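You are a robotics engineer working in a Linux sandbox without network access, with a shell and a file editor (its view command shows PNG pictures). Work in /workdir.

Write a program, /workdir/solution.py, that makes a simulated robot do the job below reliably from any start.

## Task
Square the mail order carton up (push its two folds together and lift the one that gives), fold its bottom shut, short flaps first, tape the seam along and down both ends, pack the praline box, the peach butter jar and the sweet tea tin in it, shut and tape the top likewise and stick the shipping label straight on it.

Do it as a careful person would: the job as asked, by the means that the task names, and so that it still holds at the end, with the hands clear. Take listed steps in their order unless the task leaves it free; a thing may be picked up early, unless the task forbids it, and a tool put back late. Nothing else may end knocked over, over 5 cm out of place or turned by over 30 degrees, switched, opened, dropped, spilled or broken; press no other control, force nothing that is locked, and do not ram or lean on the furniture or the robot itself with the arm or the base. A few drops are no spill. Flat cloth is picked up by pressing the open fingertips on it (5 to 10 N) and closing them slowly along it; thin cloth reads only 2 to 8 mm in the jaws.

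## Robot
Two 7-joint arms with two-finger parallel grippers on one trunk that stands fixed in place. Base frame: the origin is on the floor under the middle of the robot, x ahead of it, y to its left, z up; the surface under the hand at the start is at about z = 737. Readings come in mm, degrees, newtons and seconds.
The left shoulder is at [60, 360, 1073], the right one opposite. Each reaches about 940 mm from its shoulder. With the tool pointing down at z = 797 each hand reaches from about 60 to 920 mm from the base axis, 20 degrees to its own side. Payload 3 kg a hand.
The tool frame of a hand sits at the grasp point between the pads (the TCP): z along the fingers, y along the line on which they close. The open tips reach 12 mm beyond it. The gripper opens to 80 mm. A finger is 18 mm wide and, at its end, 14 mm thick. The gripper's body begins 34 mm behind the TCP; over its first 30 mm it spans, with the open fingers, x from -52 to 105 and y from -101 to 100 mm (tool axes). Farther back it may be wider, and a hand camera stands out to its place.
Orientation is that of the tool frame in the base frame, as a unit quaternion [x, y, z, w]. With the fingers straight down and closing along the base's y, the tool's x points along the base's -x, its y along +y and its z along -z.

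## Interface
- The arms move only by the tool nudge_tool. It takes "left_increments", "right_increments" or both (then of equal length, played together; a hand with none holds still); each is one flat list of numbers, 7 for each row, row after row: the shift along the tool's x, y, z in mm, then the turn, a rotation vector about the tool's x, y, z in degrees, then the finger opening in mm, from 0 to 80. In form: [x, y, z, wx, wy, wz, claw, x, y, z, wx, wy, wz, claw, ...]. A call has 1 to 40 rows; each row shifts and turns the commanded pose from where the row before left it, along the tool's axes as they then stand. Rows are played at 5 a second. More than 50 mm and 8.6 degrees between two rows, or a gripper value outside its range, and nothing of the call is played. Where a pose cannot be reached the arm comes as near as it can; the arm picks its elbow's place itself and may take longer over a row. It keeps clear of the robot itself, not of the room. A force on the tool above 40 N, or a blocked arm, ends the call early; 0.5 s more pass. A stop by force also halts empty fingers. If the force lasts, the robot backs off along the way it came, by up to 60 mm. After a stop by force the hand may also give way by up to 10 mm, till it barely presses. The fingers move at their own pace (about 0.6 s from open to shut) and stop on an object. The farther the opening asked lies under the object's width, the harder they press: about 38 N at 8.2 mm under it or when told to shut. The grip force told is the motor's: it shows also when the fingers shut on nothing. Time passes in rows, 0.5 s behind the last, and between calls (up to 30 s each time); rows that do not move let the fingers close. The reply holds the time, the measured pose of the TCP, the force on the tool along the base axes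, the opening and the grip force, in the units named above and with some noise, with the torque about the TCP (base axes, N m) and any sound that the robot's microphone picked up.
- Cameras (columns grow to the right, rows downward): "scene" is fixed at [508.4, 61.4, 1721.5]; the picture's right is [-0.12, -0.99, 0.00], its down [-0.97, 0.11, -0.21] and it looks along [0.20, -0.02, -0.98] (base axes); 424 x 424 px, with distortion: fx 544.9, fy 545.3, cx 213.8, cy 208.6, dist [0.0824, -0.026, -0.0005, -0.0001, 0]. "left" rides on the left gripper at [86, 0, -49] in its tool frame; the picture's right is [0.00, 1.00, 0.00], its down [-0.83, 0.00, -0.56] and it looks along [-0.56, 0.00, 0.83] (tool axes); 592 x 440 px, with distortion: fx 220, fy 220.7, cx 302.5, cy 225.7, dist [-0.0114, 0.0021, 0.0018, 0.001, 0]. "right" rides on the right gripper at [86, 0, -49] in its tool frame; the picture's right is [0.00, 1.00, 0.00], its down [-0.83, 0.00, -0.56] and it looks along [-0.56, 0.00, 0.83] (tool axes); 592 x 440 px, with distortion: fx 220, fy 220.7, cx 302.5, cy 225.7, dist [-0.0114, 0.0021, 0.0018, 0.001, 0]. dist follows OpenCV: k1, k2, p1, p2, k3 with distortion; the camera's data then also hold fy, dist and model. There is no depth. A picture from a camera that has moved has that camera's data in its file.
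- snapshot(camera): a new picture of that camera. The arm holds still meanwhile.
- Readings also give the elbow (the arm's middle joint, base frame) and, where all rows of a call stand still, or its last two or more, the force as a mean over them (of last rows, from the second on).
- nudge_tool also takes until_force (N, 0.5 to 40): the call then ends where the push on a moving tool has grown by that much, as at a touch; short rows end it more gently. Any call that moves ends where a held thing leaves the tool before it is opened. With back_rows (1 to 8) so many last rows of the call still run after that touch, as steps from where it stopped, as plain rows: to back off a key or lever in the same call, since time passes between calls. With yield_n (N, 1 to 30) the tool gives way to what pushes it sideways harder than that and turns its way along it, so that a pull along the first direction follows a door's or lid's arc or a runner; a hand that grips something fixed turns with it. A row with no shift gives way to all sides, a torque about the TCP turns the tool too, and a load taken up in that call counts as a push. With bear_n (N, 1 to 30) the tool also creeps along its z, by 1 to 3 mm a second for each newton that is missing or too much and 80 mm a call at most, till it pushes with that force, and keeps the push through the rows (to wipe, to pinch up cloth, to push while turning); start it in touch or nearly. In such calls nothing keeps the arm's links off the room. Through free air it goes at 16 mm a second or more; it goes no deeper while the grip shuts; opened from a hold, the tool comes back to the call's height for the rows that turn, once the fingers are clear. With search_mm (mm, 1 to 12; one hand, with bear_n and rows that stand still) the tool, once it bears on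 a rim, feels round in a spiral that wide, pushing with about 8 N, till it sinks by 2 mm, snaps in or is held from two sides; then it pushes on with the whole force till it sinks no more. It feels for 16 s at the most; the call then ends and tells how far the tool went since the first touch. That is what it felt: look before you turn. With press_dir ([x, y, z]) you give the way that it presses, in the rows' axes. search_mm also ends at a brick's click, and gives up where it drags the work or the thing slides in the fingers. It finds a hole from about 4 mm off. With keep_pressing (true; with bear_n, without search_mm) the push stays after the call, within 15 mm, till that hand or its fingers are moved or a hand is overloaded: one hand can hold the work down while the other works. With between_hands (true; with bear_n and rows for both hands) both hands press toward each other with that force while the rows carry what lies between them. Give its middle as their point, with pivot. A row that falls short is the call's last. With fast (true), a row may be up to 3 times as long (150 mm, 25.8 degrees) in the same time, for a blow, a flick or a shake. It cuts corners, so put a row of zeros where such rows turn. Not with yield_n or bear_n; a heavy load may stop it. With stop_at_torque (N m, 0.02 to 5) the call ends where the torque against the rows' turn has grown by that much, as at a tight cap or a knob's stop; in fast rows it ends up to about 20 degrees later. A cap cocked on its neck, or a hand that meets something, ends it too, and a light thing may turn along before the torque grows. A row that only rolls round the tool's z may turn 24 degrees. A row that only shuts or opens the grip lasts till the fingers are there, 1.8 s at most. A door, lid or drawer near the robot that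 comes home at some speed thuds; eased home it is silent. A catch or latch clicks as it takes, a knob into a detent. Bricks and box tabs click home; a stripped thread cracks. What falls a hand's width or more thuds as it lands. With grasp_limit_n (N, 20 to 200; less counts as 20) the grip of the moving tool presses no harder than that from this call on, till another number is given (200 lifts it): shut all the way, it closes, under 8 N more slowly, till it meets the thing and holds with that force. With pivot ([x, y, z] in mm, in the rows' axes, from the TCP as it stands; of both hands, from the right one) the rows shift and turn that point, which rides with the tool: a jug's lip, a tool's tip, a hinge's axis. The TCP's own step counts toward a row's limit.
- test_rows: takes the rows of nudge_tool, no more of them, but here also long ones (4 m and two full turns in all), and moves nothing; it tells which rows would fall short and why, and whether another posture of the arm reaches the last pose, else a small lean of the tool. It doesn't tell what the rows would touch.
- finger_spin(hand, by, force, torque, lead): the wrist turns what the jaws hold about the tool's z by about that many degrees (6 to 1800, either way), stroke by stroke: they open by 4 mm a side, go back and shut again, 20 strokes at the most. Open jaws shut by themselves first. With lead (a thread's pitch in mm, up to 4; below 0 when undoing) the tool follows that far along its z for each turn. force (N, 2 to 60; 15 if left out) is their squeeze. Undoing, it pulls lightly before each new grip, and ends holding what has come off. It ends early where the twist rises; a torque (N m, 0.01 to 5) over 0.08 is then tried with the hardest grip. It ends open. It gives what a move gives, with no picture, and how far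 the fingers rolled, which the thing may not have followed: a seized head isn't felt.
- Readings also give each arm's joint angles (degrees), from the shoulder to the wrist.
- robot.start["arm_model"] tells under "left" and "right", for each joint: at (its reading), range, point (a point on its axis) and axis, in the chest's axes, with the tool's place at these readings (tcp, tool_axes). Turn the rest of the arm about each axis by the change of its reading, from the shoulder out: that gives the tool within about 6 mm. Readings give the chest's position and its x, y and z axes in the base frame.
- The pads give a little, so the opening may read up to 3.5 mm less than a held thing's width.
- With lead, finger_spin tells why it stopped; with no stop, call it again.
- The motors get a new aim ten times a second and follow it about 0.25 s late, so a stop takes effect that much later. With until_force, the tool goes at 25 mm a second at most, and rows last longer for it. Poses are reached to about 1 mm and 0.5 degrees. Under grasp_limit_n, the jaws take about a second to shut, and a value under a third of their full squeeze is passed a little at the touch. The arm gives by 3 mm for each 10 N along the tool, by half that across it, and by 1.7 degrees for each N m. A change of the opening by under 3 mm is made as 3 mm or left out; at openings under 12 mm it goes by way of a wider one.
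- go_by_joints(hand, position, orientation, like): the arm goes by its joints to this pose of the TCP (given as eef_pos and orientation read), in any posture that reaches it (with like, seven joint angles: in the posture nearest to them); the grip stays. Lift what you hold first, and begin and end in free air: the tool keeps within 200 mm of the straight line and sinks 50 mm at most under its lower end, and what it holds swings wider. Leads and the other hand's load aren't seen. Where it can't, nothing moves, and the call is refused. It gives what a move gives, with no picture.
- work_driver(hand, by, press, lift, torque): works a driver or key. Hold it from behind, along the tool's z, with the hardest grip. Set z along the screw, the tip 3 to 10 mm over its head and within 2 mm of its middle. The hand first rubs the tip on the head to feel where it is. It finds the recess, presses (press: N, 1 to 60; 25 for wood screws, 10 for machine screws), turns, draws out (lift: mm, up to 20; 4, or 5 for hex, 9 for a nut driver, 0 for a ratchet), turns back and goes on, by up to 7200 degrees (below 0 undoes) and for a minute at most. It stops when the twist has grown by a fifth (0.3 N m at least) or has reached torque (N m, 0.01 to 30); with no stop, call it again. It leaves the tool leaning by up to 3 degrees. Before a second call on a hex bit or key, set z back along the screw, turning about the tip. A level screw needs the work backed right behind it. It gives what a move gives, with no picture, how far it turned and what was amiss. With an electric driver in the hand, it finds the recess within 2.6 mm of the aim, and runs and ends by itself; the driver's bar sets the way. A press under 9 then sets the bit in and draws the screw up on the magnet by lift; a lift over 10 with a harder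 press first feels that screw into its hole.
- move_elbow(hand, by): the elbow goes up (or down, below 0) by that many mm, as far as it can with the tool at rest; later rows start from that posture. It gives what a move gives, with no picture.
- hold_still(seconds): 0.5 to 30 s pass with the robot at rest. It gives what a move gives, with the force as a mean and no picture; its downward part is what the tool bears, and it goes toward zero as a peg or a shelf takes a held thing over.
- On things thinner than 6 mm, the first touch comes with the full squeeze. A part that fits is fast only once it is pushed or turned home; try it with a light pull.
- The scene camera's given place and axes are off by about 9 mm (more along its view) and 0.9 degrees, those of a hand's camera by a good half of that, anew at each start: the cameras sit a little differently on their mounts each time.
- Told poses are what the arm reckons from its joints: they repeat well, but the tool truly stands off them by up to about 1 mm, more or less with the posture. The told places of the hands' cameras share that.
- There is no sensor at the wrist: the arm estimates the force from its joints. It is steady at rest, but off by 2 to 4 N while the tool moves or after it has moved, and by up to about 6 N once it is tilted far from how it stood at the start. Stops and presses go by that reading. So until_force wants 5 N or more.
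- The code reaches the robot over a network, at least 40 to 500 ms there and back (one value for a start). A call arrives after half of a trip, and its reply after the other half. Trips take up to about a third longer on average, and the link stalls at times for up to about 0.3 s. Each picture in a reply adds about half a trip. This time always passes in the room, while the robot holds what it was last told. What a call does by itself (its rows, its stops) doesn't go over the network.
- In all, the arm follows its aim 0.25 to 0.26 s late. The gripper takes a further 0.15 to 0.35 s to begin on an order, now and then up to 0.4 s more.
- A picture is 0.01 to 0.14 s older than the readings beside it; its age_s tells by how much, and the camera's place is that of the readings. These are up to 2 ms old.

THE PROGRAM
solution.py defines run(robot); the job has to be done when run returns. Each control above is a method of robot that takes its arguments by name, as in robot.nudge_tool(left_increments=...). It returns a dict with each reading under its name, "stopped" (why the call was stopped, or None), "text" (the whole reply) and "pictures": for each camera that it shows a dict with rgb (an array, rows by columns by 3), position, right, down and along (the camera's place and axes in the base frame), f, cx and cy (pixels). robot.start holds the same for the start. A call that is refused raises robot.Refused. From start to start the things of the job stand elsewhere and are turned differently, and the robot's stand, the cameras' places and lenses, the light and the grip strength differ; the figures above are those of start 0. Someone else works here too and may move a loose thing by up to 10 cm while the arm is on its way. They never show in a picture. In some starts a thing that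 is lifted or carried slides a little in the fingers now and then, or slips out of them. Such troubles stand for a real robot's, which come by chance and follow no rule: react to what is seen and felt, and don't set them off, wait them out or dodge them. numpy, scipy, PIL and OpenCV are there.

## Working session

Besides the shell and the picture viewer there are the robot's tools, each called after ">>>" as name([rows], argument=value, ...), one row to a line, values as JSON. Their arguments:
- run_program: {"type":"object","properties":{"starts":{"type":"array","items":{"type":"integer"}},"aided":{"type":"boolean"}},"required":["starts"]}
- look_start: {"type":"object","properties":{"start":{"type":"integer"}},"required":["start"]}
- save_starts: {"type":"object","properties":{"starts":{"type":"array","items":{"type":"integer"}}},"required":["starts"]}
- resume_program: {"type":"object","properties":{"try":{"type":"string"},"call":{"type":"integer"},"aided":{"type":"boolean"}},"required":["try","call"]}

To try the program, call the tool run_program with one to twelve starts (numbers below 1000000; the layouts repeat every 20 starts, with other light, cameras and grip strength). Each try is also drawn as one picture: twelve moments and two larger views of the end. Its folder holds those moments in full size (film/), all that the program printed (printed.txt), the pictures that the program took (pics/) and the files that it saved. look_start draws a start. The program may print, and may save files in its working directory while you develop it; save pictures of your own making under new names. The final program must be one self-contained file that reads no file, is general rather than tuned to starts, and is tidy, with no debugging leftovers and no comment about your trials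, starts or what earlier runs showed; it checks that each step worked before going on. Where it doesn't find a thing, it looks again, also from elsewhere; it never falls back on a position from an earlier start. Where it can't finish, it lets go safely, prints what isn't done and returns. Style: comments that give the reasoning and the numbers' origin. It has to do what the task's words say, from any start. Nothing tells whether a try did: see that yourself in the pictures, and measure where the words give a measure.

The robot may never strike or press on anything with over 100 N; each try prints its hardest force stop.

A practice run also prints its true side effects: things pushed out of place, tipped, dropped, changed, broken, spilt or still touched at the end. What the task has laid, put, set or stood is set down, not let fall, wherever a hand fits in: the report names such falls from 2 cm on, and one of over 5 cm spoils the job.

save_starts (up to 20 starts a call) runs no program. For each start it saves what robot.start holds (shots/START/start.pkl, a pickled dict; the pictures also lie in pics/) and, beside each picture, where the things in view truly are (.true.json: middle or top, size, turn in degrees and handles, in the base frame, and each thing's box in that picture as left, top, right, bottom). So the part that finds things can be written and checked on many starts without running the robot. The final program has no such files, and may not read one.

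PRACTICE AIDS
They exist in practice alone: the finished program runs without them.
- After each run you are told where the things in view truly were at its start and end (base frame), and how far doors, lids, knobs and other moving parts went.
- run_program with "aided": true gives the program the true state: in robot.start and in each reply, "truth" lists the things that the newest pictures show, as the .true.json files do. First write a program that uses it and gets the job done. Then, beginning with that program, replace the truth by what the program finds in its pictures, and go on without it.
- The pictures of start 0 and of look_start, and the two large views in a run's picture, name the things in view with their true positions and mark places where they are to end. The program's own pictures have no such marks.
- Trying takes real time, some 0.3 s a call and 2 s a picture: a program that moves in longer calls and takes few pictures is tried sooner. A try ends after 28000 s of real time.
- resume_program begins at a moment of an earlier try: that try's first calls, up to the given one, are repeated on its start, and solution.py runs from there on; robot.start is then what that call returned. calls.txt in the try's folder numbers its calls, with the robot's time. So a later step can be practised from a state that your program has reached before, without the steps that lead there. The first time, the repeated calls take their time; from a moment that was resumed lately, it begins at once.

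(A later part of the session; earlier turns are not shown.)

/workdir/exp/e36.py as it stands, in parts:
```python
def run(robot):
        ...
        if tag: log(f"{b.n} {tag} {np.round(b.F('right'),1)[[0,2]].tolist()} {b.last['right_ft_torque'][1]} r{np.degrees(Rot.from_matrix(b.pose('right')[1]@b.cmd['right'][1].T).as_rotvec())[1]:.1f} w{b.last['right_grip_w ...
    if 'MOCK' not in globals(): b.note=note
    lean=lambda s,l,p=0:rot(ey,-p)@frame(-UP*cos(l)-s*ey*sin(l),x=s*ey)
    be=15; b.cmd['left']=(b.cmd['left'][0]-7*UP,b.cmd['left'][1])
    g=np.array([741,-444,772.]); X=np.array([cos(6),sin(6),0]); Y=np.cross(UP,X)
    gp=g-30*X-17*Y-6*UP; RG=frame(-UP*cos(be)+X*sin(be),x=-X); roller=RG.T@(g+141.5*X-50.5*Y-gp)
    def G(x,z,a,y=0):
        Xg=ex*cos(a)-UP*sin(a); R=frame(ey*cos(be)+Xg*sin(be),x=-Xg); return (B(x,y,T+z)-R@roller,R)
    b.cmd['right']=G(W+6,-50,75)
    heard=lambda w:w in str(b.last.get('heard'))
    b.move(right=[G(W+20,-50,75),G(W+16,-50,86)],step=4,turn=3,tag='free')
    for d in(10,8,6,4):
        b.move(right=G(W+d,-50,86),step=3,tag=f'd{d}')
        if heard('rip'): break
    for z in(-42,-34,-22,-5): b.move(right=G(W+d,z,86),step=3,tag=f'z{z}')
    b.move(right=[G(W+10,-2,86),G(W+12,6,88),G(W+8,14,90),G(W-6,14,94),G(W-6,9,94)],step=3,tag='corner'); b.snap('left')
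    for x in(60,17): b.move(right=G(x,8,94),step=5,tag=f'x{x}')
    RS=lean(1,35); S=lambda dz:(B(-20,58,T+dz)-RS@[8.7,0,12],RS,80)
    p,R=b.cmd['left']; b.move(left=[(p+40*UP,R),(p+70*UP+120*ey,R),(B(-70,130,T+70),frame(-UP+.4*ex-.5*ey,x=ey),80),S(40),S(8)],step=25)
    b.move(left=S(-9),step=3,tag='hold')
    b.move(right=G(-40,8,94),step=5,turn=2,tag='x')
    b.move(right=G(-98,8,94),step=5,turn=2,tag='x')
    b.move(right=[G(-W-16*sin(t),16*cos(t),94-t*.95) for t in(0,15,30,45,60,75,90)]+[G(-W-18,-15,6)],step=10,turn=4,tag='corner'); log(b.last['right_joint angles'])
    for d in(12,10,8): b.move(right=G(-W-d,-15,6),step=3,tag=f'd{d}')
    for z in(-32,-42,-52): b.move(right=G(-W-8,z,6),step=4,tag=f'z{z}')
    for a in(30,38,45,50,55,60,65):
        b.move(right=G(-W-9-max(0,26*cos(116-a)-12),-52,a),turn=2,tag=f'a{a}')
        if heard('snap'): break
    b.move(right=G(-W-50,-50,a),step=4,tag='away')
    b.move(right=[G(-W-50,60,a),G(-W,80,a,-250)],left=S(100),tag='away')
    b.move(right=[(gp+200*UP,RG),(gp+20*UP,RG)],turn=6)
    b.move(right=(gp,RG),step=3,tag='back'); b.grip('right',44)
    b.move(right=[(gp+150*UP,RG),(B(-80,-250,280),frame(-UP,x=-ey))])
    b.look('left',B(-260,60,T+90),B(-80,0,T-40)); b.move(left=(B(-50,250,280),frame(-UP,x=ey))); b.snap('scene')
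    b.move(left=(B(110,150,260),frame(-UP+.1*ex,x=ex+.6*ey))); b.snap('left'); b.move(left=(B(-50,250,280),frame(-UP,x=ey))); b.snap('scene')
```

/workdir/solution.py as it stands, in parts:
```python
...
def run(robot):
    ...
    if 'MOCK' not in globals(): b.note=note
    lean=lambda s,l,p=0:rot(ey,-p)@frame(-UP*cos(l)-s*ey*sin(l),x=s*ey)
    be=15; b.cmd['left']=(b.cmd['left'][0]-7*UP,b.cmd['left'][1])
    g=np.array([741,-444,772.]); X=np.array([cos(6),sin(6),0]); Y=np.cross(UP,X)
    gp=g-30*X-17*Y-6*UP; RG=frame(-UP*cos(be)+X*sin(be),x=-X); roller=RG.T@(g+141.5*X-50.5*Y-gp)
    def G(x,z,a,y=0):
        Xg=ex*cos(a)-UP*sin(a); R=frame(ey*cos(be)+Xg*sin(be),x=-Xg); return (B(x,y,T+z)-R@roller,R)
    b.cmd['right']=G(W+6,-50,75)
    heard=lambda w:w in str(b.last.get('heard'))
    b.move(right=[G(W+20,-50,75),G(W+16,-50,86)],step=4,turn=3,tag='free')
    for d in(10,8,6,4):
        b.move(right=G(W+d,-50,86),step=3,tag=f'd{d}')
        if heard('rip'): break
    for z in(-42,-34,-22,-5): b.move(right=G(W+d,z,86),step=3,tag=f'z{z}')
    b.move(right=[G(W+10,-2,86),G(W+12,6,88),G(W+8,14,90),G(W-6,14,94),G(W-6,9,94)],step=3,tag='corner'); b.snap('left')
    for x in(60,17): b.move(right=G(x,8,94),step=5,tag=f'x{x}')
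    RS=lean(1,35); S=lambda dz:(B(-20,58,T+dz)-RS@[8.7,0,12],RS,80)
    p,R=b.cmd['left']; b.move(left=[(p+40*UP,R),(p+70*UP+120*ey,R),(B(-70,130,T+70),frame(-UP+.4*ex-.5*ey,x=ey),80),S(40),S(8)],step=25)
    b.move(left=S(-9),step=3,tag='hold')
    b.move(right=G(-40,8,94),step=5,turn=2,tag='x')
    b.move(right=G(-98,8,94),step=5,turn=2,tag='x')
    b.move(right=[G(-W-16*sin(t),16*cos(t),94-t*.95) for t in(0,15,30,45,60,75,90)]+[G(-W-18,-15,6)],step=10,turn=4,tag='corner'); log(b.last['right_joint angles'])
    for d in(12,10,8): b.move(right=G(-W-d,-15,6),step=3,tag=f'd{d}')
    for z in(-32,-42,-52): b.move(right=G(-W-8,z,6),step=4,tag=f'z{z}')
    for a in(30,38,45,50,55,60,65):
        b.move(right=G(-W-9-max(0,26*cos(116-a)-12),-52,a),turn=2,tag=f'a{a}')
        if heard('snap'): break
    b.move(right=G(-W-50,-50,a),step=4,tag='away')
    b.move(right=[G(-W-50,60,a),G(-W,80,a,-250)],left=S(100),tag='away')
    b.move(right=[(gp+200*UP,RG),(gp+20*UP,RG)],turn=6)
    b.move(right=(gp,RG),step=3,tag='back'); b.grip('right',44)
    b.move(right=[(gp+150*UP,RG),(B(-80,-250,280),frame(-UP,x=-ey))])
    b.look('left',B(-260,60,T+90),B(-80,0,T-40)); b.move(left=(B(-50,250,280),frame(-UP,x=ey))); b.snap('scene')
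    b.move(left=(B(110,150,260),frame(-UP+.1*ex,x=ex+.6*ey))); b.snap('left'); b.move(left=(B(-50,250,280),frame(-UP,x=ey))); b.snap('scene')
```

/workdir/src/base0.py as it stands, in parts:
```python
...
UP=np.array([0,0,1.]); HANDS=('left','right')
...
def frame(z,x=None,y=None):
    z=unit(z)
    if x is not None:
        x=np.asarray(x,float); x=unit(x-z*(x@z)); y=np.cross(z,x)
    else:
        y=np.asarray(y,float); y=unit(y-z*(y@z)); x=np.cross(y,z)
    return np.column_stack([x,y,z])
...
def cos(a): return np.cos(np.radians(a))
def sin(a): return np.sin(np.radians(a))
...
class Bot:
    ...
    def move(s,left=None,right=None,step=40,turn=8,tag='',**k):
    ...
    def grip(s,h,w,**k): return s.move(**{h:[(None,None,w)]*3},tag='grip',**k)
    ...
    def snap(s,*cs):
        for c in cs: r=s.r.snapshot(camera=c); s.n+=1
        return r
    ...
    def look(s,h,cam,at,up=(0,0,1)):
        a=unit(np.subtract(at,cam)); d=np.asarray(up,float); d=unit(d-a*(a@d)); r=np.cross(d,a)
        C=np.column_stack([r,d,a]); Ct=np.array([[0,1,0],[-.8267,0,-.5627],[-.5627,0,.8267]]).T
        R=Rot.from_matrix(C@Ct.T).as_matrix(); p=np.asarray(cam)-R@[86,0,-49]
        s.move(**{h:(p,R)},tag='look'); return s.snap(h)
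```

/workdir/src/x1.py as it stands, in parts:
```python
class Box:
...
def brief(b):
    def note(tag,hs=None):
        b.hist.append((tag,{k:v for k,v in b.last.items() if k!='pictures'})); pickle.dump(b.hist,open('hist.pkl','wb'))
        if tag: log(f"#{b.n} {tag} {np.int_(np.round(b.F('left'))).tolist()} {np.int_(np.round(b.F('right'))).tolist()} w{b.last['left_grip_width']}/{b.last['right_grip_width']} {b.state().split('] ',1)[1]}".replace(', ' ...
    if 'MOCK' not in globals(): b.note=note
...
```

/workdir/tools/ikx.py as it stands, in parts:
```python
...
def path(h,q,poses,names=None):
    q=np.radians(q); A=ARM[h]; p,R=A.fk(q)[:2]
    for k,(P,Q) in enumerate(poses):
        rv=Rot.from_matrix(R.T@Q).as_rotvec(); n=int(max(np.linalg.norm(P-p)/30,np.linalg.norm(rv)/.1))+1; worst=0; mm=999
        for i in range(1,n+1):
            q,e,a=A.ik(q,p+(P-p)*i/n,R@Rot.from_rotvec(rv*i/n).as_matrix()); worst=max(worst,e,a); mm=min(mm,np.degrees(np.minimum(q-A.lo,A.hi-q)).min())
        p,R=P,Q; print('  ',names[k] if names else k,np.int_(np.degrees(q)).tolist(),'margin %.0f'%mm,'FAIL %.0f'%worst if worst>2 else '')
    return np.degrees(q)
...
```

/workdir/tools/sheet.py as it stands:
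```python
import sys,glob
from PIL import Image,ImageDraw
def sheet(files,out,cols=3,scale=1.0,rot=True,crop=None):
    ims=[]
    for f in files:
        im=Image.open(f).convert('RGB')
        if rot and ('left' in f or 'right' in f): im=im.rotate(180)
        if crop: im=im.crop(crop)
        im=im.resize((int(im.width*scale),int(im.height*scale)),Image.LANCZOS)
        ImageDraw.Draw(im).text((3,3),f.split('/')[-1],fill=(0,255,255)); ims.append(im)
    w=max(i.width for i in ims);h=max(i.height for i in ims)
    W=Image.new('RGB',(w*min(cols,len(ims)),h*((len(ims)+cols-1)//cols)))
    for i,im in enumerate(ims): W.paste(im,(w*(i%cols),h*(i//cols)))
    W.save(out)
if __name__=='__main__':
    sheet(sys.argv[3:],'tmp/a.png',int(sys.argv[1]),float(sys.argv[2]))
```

View /workdir/tmp/a.png

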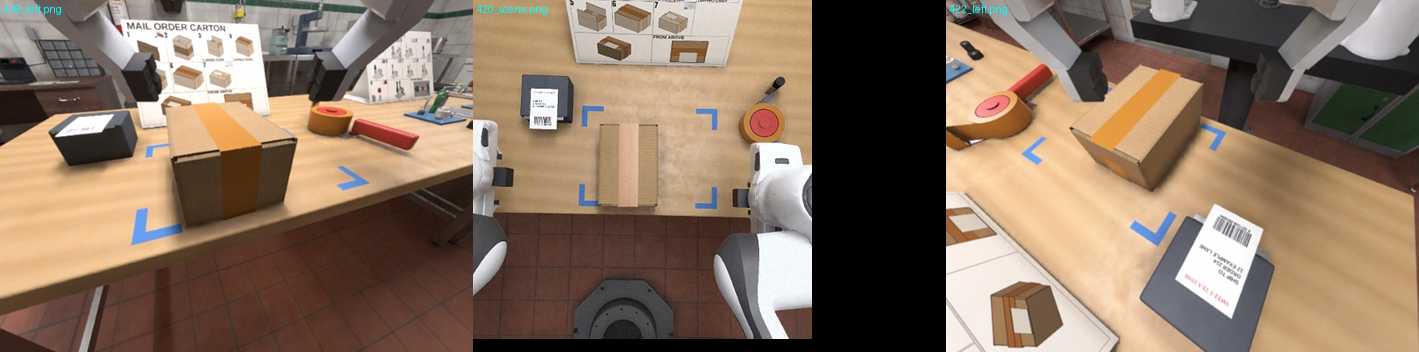

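```bash
cd /workdir && python - <<'E'
s=open('exp/e36.py').read()
a=s.index("    b.cmd['right']=G(W+6"); e=s.index("    b.move(right=[G(W+10,-2,86)")
s=s[:a]+'''    b.cmd['right']=G(W+4,-50,86)
    for z,d,a in((-48,1.5,86),(-40,0,85),(-30,-1,84),(-20,-2,83),(-12,-3,82),(-5,-4,81)): b.move(right=G(W+d,z,a),step=3,tag=f'z{z}')
'''+s[e:]
s=s.replace("for d in(12,10,8): b.move(right=G(-W-d","for d in(14,12): b.move(right=G(-W-d").replace("for z in(-32,-42,-52): b.move(right=G(-W-8,z,6)","for z in(-25,-35,-45): b.move(right=G(-W-11,z,6)").replace("-12),-52,a)","-12),-45,a)")
s=s[:s.index("    b.look('left',B(-260")]+'''    b.move(left=(B(-50,250,280),frame(-UP,x=ey))); b.snap('scene')
    b.move(left=(B(110,150,260),frame(-UP+.1*ex,x=ex+.6*ey))); b.snap('left'); b.move(left=(B(-50,250,280),frame(-UP,x=ey))); b.snap('scene')
    brief(b); b.watch=('shipping label',)
    L=np.array([832,143,818.]); u=np.array([cos(-4),sin(-4),0]); v=np.cross(UP,u)
    RL=lambda p:frame(u*cos(p)-UP*sin(p),x=v)
    g=L-46*u+3*UP
    b.move(left=[(g-40*u+80*UP,RL(35),30),(g-40*u,RL(35),30)],tag='pre'); b.snap('left')
    b.look('right',L-50*u-200*v+120*UP,L-30*u)
    b.move(left=(g,RL(35),30),step=5); b.snap('left'); b.grip('left',0); b.snap('left','right')
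    for d in(10,30,60,110): b.move(left=(g+d*(.6*UP-.8*u),RL(35)),step=4,tag=f'peel{d}'); b.snap('right')
    b.snap('left','scene')
'''
open('exp/e37.py','w').write(s)
E
cat src/base0.py src/x1.py exp/e37.py > solution.py; python tools/mock.py 045_start1 315
```

```text
Traceback (most recent call last):
  File "/workdir/tools/mock.py", line 82, in <module>
    m=Mock(st); G['run'](m); print('mock done',round(m.t))
                ~~~~~~~~^^^
  File "/workdir/solution.py", line 132, in run
    if heard('snap'): break
       ^^^^^
NameError: name 'heard' is not defined
```

>>> resume_program(try="045_start1", call=315, aided=true)

```text
start 1: the program crashed; ended at 681 s after 21 calls; force stops 0; side effects: mo carton back top is still touched; mo gun is still touched; picture: runs/046_start1/film.png
truly, at the start (base frame, mm): mail order carton middle [709.0, -55.0, 744.0], turned -94.0 degrees; praline box middle [729.0, 164.0, 763.0], turned -61.0 degrees; mail order carton inside top [665.0, -52.0, 816.0], turned -94.0 degrees; peach butter jar middle [605.0, -369.0, 776.0], turned -84.0 degrees; sweet tea tin middle [617.0, 191.0, 776.0], turned -99.0 degrees; shipping label middle [832.0, 143.0, 818.0], turned -94.0 degrees; mail order carton back bottom flap middle [615.0, -189.0, 753.0], turned to 0.0 degrees (shut 90.0, open 0.0); mail order carton front bottom flap middle [623.0, -50.0, 744.0], turned to 0.0 degrees (shut 90.0, open 0.0); mail order carton back wall middle [701.0, -195.0, 753.0], turned to 178.0 degrees (shut 90.0, open 0.0); label feeder middle [863.0, 141.0, 780.0], turned -94.0 degrees; mail order carton left bottom flap middle [629.0, -20.0, 751.0], turned to 0.0 degrees (shut 90.0, open 0.0); mail order carton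 left wall middle [711.0, -25.0, 751.0], turned to 2.0 degrees (shut 90.0, open 0.0); mail order carton left top flap middle [794.0, -30.0, 751.0], turned to 0.0 degrees (shut 90.0, open 0.0); mail order carton back top flap middle [787.0, -200.0, 753.0], turned to 0.0 degrees (shut 90.0, open 0.0)
truly, at the end (base frame, mm): mail order carton middle [673.0, -142.0, 795.0], turned 177.0 degrees; praline box middle [713.0, -72.0, 770.0], turned 177.0 degrees; mail order carton inside top [677.0, -70.0, 750.0], turned 177.0 degrees; shipping label middle [832.0, 143.0, 818.0], turned -94.0 degrees; mail order carton back top flap middle [678.0, -34.0, 845.0], turned to 90.3 degrees (shut 90.0, open 0.0); red tape gun middle [468.0, -59.0, 915.0], turned -3.0 degrees; mail order carton back wall middle [680.0, 2.0, 795.0], turned to 90.3 degrees (shut 90.0, open 0.0); mail order carton right top flap middle [610.0, -67.0, 842.0], turned to 90.0 degrees (shut 90.0, open 0.0); mail order carton front top flap middle [675.0, -106.0, 845.0], turned to 90.3 degrees (shut 90.0, open 0.0); mail order carton left top flap middle [743.0, -74.0, 842.0], turned to 90.0 degrees (shut 90.0, open 0.0); mail order carton right wall middle [575.0, -65.0, 795.0], turned to 89.7 degrees (shut 90.0, open 0.0); mail order carton left wall middle [778.0, -75.0, 795.0], turned to 89.7 degrees (shut 90.0, open 0.0); label feeder middle [863.0, 141.0, 780.0], turned -94.0 degrees; carton leaflet middle [1063.0, -147.0, 875.0], turned -94.0 degrees
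truly, parts that move: mail order carton back bottom flap turns from 90 (shut) to 0 (open) degrees: 0 at the start, 0 to 0 on the way, 0 at the end; mail order carton front bottom flap turns from 90 (shut) to 0 (open) degrees: 0 at the start, 0 to 0 on the way, 0 at the end; mail order carton back wall turns from 90 (shut) to 0 (open) degrees: 178 at the start, 90.3 to 178 on the way, 90.3 at the end; mail order carton left bottom flap turns from 90 (shut) to 0 (open) degrees: 0 at the start, 0 to 0 on the way, 0 at the end; mail order carton left wall turns from 90 (shut) to 0 (open) degrees: 2 at the start, 2 to 89.7 on the way, 89.7 at the end; mail order carton left top flap turns from 90 (shut) to 0 (open) degrees: 0 at the start, 0 to 90 on the way, 90 at the end; mail order carton back top flap turns from 90 (shut) to 0 (open) degrees: 0 at the start, 0 to 90.3 on the way, 90.3 at the end; mail order carton right top flap turns from 90 (shut) to 0 (open) degrees: 90 at the start, 90 to 90 on the way, 90 at the end
Traceback (most recent call last):
  File "solution.py", line 132, in run
    if heard('snap'): break
       ^^^^^
NameError: name 'heard' is not defined
```

```bash
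cd /workdir && cat runs/046_start1/log.txt | sed 's/t\[.*t90//'; tail -1 runs/046_start1/calls.txt; python tools/sheet.py 4 0.6 $(ls runs/046_start1/pics/*t.png | tail -11 | sed -n '1p;2p;4p;5p;6p;8p;10p;11p')
```

```text
1 z-48 [4.3,-5.9] -0.44 r-1.1 w22.4 L17 
2 z-40 [3.4,-7.3] -0.49 r-0.7 w22.7 L17 
3 z-30 [4.5,-7.7] -0.65 r-0.9 w22.7 L17 rip
4 z-20 [3.9,-8.1] -0.46 r-0.9 w22.7 L17 
5 z-12 [2.7,-6.3] -0.36 r-1.0 w22.7 L17 rip
6 z-5 [3.5,-5.7] -0.31 r-0.7 w23.0 L17 
7 corner [0.5,3.6] 0.28 r-0.2 w22.1 L17 rip
9 x60 [1.2,4.2] 0.43 r0.1 w22.1 L17 rip
10 x17 [1.4,2.7] 0.29 r0.1 w22.1 L16 rip
12 hold [-0.3,4.0] 0.52 r0.2 w22.1 L22 
13 x [1.6,6.3] 0.58 r0.3 w22.1 L21 rip, rip
14 x [-1.6,-0.5] 0.9 r0.9 w22.1 L22 rip, rip
15 corner [0.7,-5.8] 0.32 r0.6 w22.1 L22 
[-26.4, 24.8, 45.9, 156.8, 124.9, 70.6, -89.5]
16 d14 [-3.3,-5.4] 0.43 r-0.0 w22.1 L22 
17 d12 [-8.3,-4.5] 0.65 r0.2 w22.1 L21 rip
18 z-25 [-9.0,-3.4] 0.75 r0.6 w22.1 L21 rip
19 z-35 [-7.0,-5.4] 0.61 r0.6 w22.1 L21 
20 z-45 [-6.2,-5.8] 0.54 r0.5 w22.1 L21 rip
21 a30 [-1.2,-7.8] 0.16 r-0.4 w23.0 L21 snap, rip
336 680.5 s nudge_tool
```

View /workdir/tmp/a.png

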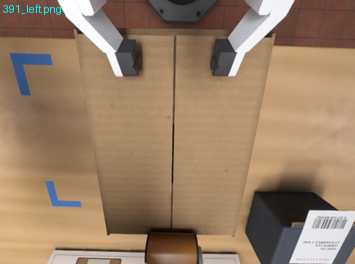

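```bash
cd /workdir && python - <<'E'
s=open('exp/e37.py').read()
a=s.index("    b.cmd['right']=G(W+4"); e=s.index("    for a in(30,38")
s=s[:a]+'''    heard=lambda w:w in str(b.last.get('heard'))
    RS=lean(1,35); S=lambda dz:(B(-20,58,T+dz)-RS@[8.7,0,12],RS,80)
    b.cmd['right']=G(-W-11,-45,6); b.cmd['left']=S(-9)[:2]; b.g['left']=80
    b.move(right=G(-W-17,-45,6),step=3,tag='off')
'''+s[e:]
s=s.replace("G(-W-9-max","G(-W-15-max")
open('exp/e38.py','w').write(s)
E
cat src/base0.py src/x1.py exp/e38.py > solution.py; python tools/mock.py 046_start1 335
```

```text
mock done 55
```

>>> resume_program(try="046_start1", call=335, aided=true)

```text
start 1: the program ran to its end; ended at 736 s after 37 calls; force stops 0; side effects: mo label is still touched; picture: runs/047_start1/film.png
truly, at the start (base frame, mm): mail order carton middle [709.0, -55.0, 744.0], turned -94.0 degrees; praline box middle [729.0, 164.0, 763.0], turned -61.0 degrees; mail order carton inside top [665.0, -52.0, 816.0], turned -94.0 degrees; peach butter jar middle [605.0, -369.0, 776.0], turned -84.0 degrees; sweet tea tin middle [617.0, 191.0, 776.0], turned -99.0 degrees; shipping label middle [832.0, 143.0, 818.0], turned -94.0 degrees; mail order carton back bottom flap middle [615.0, -189.0, 753.0], turned to 0.0 degrees (shut 90.0, open 0.0); mail order carton front bottom flap middle [623.0, -50.0, 744.0], turned to 0.0 degrees (shut 90.0, open 0.0); mail order carton back wall middle [701.0, -195.0, 753.0], turned to 178.0 degrees (shut 90.0, open 0.0); label feeder middle [863.0, 141.0, 780.0], turned -94.0 degrees; mail order carton left bottom flap middle [629.0, -20.0, 751.0], turned to 0.0 degrees (shut 90.0, open 0.0); mail order carton left wall middle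 [711.0, -25.0, 751.0], turned to 2.0 degrees (shut 90.0, open 0.0); mail order carton left top flap middle [794.0, -30.0, 751.0], turned to 0.0 degrees (shut 90.0, open 0.0); mail order carton back top flap middle [787.0, -200.0, 753.0], turned to 0.0 degrees (shut 90.0, open 0.0)
truly, at the end (base frame, mm): shipping label middle [737.0, 149.0, 849.0], turned -94.0 degrees; mail order carton left top flap middle [743.0, -74.0, 842.0], turned to 90.0 degrees (shut 90.0, open 0.0); mail order carton back top flap middle [678.0, -34.0, 845.0], turned to 90.3 degrees (shut 90.0, open 0.0); mail order carton back wall middle [680.0, 2.0, 795.0], turned to 90.3 degrees (shut 90.0, open 0.0); mail order carton left wall middle [778.0, -75.0, 795.0], turned to 89.7 degrees (shut 90.0, open 0.0); label feeder middle [863.0, 141.0, 780.0], turned -94.0 degrees; mail order carton front top flap middle [675.0, -106.0, 845.0], turned to 90.3 degrees (shut 90.0, open 0.0); mail order carton right top flap middle [610.0, -67.0, 842.0], turned to 90.0 degrees (shut 90.0, open 0.0); mail order carton back bottom flap middle [678.0, -34.0, 744.0], turned to 90.0 degrees (shut 90.0, open 0.0); carton leaflet middle [1063.0, -147.0, 875.0], turned -94.0 degrees
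truly, parts that move: mail order carton back bottom flap turns from 90 (shut) to 0 (open) degrees: 0 at the start, 0 to 90 on the way, 90 at the end; mail order carton front bottom flap turns from 90 (shut) to 0 (open) degrees: 0 at the start, 0 to 0 on the way, 0 at the end; mail order carton back wall turns from 90 (shut) to 0 (open) degrees: 178 at the start, 90.3 to 178 on the way, 90.3 at the end; mail order carton left bottom flap turns from 90 (shut) to 0 (open) degrees: 0 at the start, 0 to 0 on the way, 0 at the end; mail order carton left wall turns from 90 (shut) to 0 (open) degrees: 2 at the start, 2 to 89.7 on the way, 89.7 at the end; mail order carton left top flap turns from 90 (shut) to 0 (open) degrees: 0 at the start, 0 to 90 on the way, 90 at the end; mail order carton back top flap turns from 90 (shut) to 0 (open) degrees: 0 at the start, 0 to 90.3 on the way, 90.3 at the end; mail order carton right top flap turns from 90 (shut) to 0 (open) degrees: 90 at the start, 90 to 90 on the way, 90 at the end
```

```bash
cd /workdir && cat runs/047_start1/log.txt | sed 's/t\[.*t90//'; tail -1 runs/047_start1/calls.txt; python tools/sheet.py 4 0.6 $(ls runs/047_start1/pics/*t.png | tail -11 | sed -n '1p;2p;4p;5p;6p;8p;10p;11p')
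```

```text
1 off [-0.5,-5.9] 0.34 r0.0 w22.1 L21 
2 a30 [-2.1,-7.5] 0.47 r-0.2 w22.1 L22 
3 a38 [-1.3,-6.7] 0.33 r-0.2 w22.1 L21 
4 a45 [-1.3,-7.3] 0.32 r-0.2 w22.1 L21 
5 a50 [-2.1,-6.2] 0.38 r-0.2 w22.1 L21 
6 a55 [-2.8,-6.7] 0.39 r-0.1 w22.1 L21 snap
7 away [-0.1,-6.6] 0.31 r-0.3 w22.1 L21 
8 away [-1.2,-5.0] 0.27 r-0.2 w22.1 L1 
10 back [-1.5,-2.8] -0.01 r-0.3 w22.1 L0 
11 grip [-0.4,-0.3] -0.04 r-0.1 w44.2 L0 
#19 pre [-1,-2,0] [0,-1,-1] w30.4/44.2  bel [832,143,818] y-94 t0  
#21 look [-1,-2,-1] [0,-3,-1] w30.4/44.2  bel [832,143,818] y-94 t0  
#25 grip [-9,1,14] [-1,-1,0] w6.1/44.2  bel [832,143,823] y-94 t0  
#28 peel10 [4,-2,9] [-1,0,0] w3.2/44.2  bel [828,143,830] y-93 t22  
#30 peel30 [-2,-3,0] [-1,0,-1] w0.3/44.2  bel [810,144,827] y-94 t5  
#32 peel60 [1,-1,-1] [0,0,-2] w0.3/44.2  bel [786,146,836] y-94 t20  
#34 peel110 [0,-1,0] [0,0,-2] w0.3/44.2  bel [737,149,849] y-94 t45  
372 735.5 s snapshot
```

View /workdir/tmp/a.png

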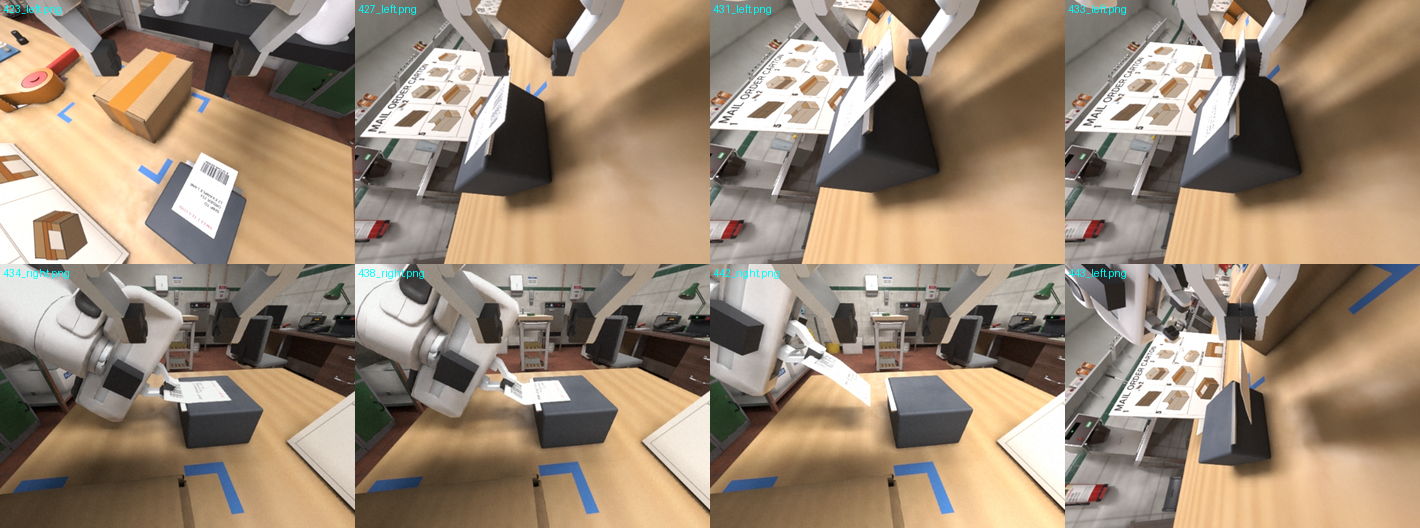

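```bash
cd /workdir && cat > exp/e39.py <<'E'
def run(robot):
    b=Bot(robot); brief(b); B=Box(b,743.); B.c[:2]=677,-70; B.ex=ex=np.array([cos(-3),sin(-3),0]); B.ey=ey=np.cross(UP,ex); H=103; b.g['left']=0
    T=H+1.75; b.watch=('shipping label',)
    RL=lambda p:frame(ex*cos(p)-UP*sin(p),x=ey); R=RL(50)
    b.move(left=[(b.cmd['left'][0]+90*UP,None),(B(-6,-33,T+115),R)],right=(b.cmd['right'][0]-200*ey-90*ex,None),step=20,tag='over')
    b.look('right',B(10,-230,T+90),B(0,-30,T+20)); b.snap('left')
    A=lambda a:(B(52-78*cos(a)-28*cos(50),-33,T+78*sin(a)+28*sin(50)),R)
    b.move(left=A(59),step=5,tag='touch'); b.snap('right')
    b.move(left=[A(a) for a in np.linspace(59,25,7)],tag='half'); b.snap('right')
    b.move(left=[A(a) for a in np.linspace(25,-2,7)],tag='flat'); b.snap('right')
    b.grip('left',14); b.snap('right')
    b.move(left=(A(-2)[0]-25*R[:,2],R),step=3,tag='back'); b.snap('right')
    RV=frame(-UP,x=ey)
    b.move(left=(B(0,-33,T+70),RV,0),tag='up'); b.snap('right','left')
    P=lambda x,y,d:(B(x,-33+y,T+12-d),RV)
    for x in(39,13,-13,-39):
        b.move(left=[P(x,0,-15),P(x,0,0),P(x,0,4),P(x,0,4),P(x,0,4)],step=8,tag=f'p{x}'); b.move(left=P(x,0,-15),step=8,tag='off')
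    b.move(left=(B(0,-33,T+70),RV,0),tag='up'); b.snap('right','left')
E
cat src/base0.py src/x1.py exp/e39.py > solution.py; python tools/mock.py 047_start1 372
```

```text
mock done 36
```

>>> resume_program(try="047_start1", call=372, aided=true)

```text
start 1: the program ran to its end; ended at 776 s after 28 calls; force stops 0; side effects: none; picture: runs/048_start1/film.png
truly, at the start (base frame, mm): mail order carton middle [709.0, -55.0, 744.0], turned -94.0 degrees; praline box middle [729.0, 164.0, 763.0], turned -61.0 degrees; mail order carton inside top [665.0, -52.0, 816.0], turned -94.0 degrees; peach butter jar middle [605.0, -369.0, 776.0], turned -84.0 degrees; sweet tea tin middle [617.0, 191.0, 776.0], turned -99.0 degrees; shipping label middle [832.0, 143.0, 818.0], turned -94.0 degrees; mail order carton back bottom flap middle [615.0, -189.0, 753.0], turned to 0.0 degrees (shut 90.0, open 0.0); mail order carton front bottom flap middle [623.0, -50.0, 744.0], turned to 0.0 degrees (shut 90.0, open 0.0); mail order carton back wall middle [701.0, -195.0, 753.0], turned to 178.0 degrees (shut 90.0, open 0.0); label feeder middle [863.0, 141.0, 780.0], turned -94.0 degrees; mail order carton left bottom flap middle [629.0, -20.0, 751.0], turned to 0.0 degrees (shut 90.0, open 0.0); mail order carton left wall middle [711.0, -25.0, 751.0], turned to 2.0 degrees (shut 90.0, open 0.0); mail order carton left top flap middle [794.0, -30.0, 751.0], turned to 0.0 degrees (shut 90.0, open 0.0); mail order carton back top flap middle [787.0, -200.0, 753.0], turned to 0.0 degrees (shut 90.0, open 0.0)
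truly, at the end (base frame, mm): mail order carton middle [674.0, -142.0, 795.0], turned 177.0 degrees; shipping label middle [675.0, -104.0, 848.0], turned -92.0 degrees; mail order carton front top flap middle [675.0, -107.0, 845.0], turned to 90.3 degrees (shut 90.0, open 0.0); mail order carton back top flap middle [679.0, -34.0, 846.0], turned to 90.3 degrees (shut 90.0, open 0.0); mail order carton left top flap middle [743.0, -74.0, 842.0], turned to 89.9 degrees (shut 90.0, open 0.0); mail order carton right top flap middle [611.0, -67.0, 842.0], turned to 89.9 degrees (shut 90.0, open 0.0); mail order carton back wall middle [680.0, 1.0, 795.0], turned to 90.3 degrees (shut 90.0, open 0.0); mail order carton left wall middle [779.0, -76.0, 795.0], turned to 89.7 degrees (shut 90.0, open 0.0); mail order carton right wall middle [575.0, -65.0, 795.0], turned to 89.7 degrees (shut 90.0, open 0.0); mail order carton front bottom flap middle [675.0, -107.0, 744.0], turned to 90.0 degrees (shut 90.0, open 0.0); red tape gun middle [744.0, -446.0, 772.0], turned 6.0 degrees; label feeder middle [863.0, 141.0, 780.0], turned -94.0 degrees; carton leaflet middle [1063.0, -147.0, 875.0], turned -94.0 degrees
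truly, parts that move: mail order carton back bottom flap turns from 90 (shut) to 0 (open) degrees: 0 at the start, 0 to 90 on the way, 90 at the end; mail order carton front bottom flap turns from 90 (shut) to 0 (open) degrees: 0 at the start, 0 to 90 on the way, 90 at the end; mail order carton back wall turns from 90 (shut) to 0 (open) degrees: 178 at the start, 90.3 to 178 on the way, 90.3 at the end; mail order carton left bottom flap turns from 90 (shut) to 0 (open) degrees: 0 at the start, 0 to 0 on the way, 0 at the end; mail order carton left wall turns from 90 (shut) to 0 (open) degrees: 2 at the start, 2 to 89.7 on the way, 89.7 at the end; mail order carton left top flap turns from 90 (shut) to 0 (open) degrees: 0 at the start, 0 to 90 on the way, 89.9 at the end; mail order carton back top flap turns from 90 (shut) to 0 (open) degrees: 0 at the start, 0 to 90.3 on the way, 90.3 at the end; mail order carton right top flap turns from 90 (shut) to 0 (open) degrees: 90 at the start, 89.9 to 90 on the way, 89.9 at the end
```

```bash
cd /workdir && cat runs/048_start1/log.txt | sed 's/t\[.*t90 bel//'; tail -1 runs/048_start1/calls.txt; python - <<'E'
import sys,glob; sys.path.insert(0,'tools')
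from sheet import sheet
sheet(sorted(glob.glob('runs/048_start1/pics/*right.png'))[-8:],'tmp/a.png',4,1,crop=(130,80,450,330))
E
```

```text
#1 over [-1,2,-1] [0,-2,-2] w0.3/44.2 t[? 90 90 90] bel [701,-104,920] y-92 t57  
#2 look [-2,0,0] [-1,-1,0] w0.3/44.2 t[? 90 90 90] bel [700,-105,920] y-92 t58  
#5 touch [0,-1,0] [0,-2,-2] w0.3/44.2  [700,-105,893] y-92 t58  
#7 half [0,-1,-1] [0,-2,-2] w0.3/44.2  [683,-104,875] y-92 t30  
#9 flat [-6,3,14] [0,-2,-3] w0.6/44.2  [680,-104,860] y-92 t0  
#11 grip [-2,-1,0] [0,-2,-2] w14.4/44.2  [678,-104,858] y-92 t2  
#13 back [-1,-2,-1] [0,-2,-2] w14.4/44.2  [674,-104,847] y-92 t0  
#15 up [-1,1,0] [0,-1,-2] w0.0/44.2  [674,-104,847] y-92 t0  
#18 p39 [-5,3,7] [0,-2,-1] w0.0/44.2  [675,-104,847] y-92 t0  
#19 off [-1,0,0] [-1,-2,-1] w0.0/44.2  [675,-104,847] y-92 t0  
#20 p13 [-3,2,7] [-1,-2,0] w0.0/44.2  [675,-104,847] y-92 t0  
#21 off [0,0,0] [-1,-1,0] w0.0/44.2  [675,-104,847] y-92 t0  
#22 p-13 [-3,2,10] [0,-1,-1] w0.0/44.2  [675,-104,847] y-92 t0  
#23 off [-1,1,0] [0,-1,-1] w0.0/44.2  [675,-104,848] y-92 t0  
#24 p-39 [-3,3,9] [0,-1,-2] w0.0/44.2  [675,-104,847] y-92 t0  
#25 off [1,-1,0] [0,-1,-2] w0.0/44.2  [675,-104,848] y-92 t0  
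#26 up [0,0,0] [0,-1,-2] w0.0/44.2  [675,-104,848] y-92 t0  
400 776.0 s snapshot
```

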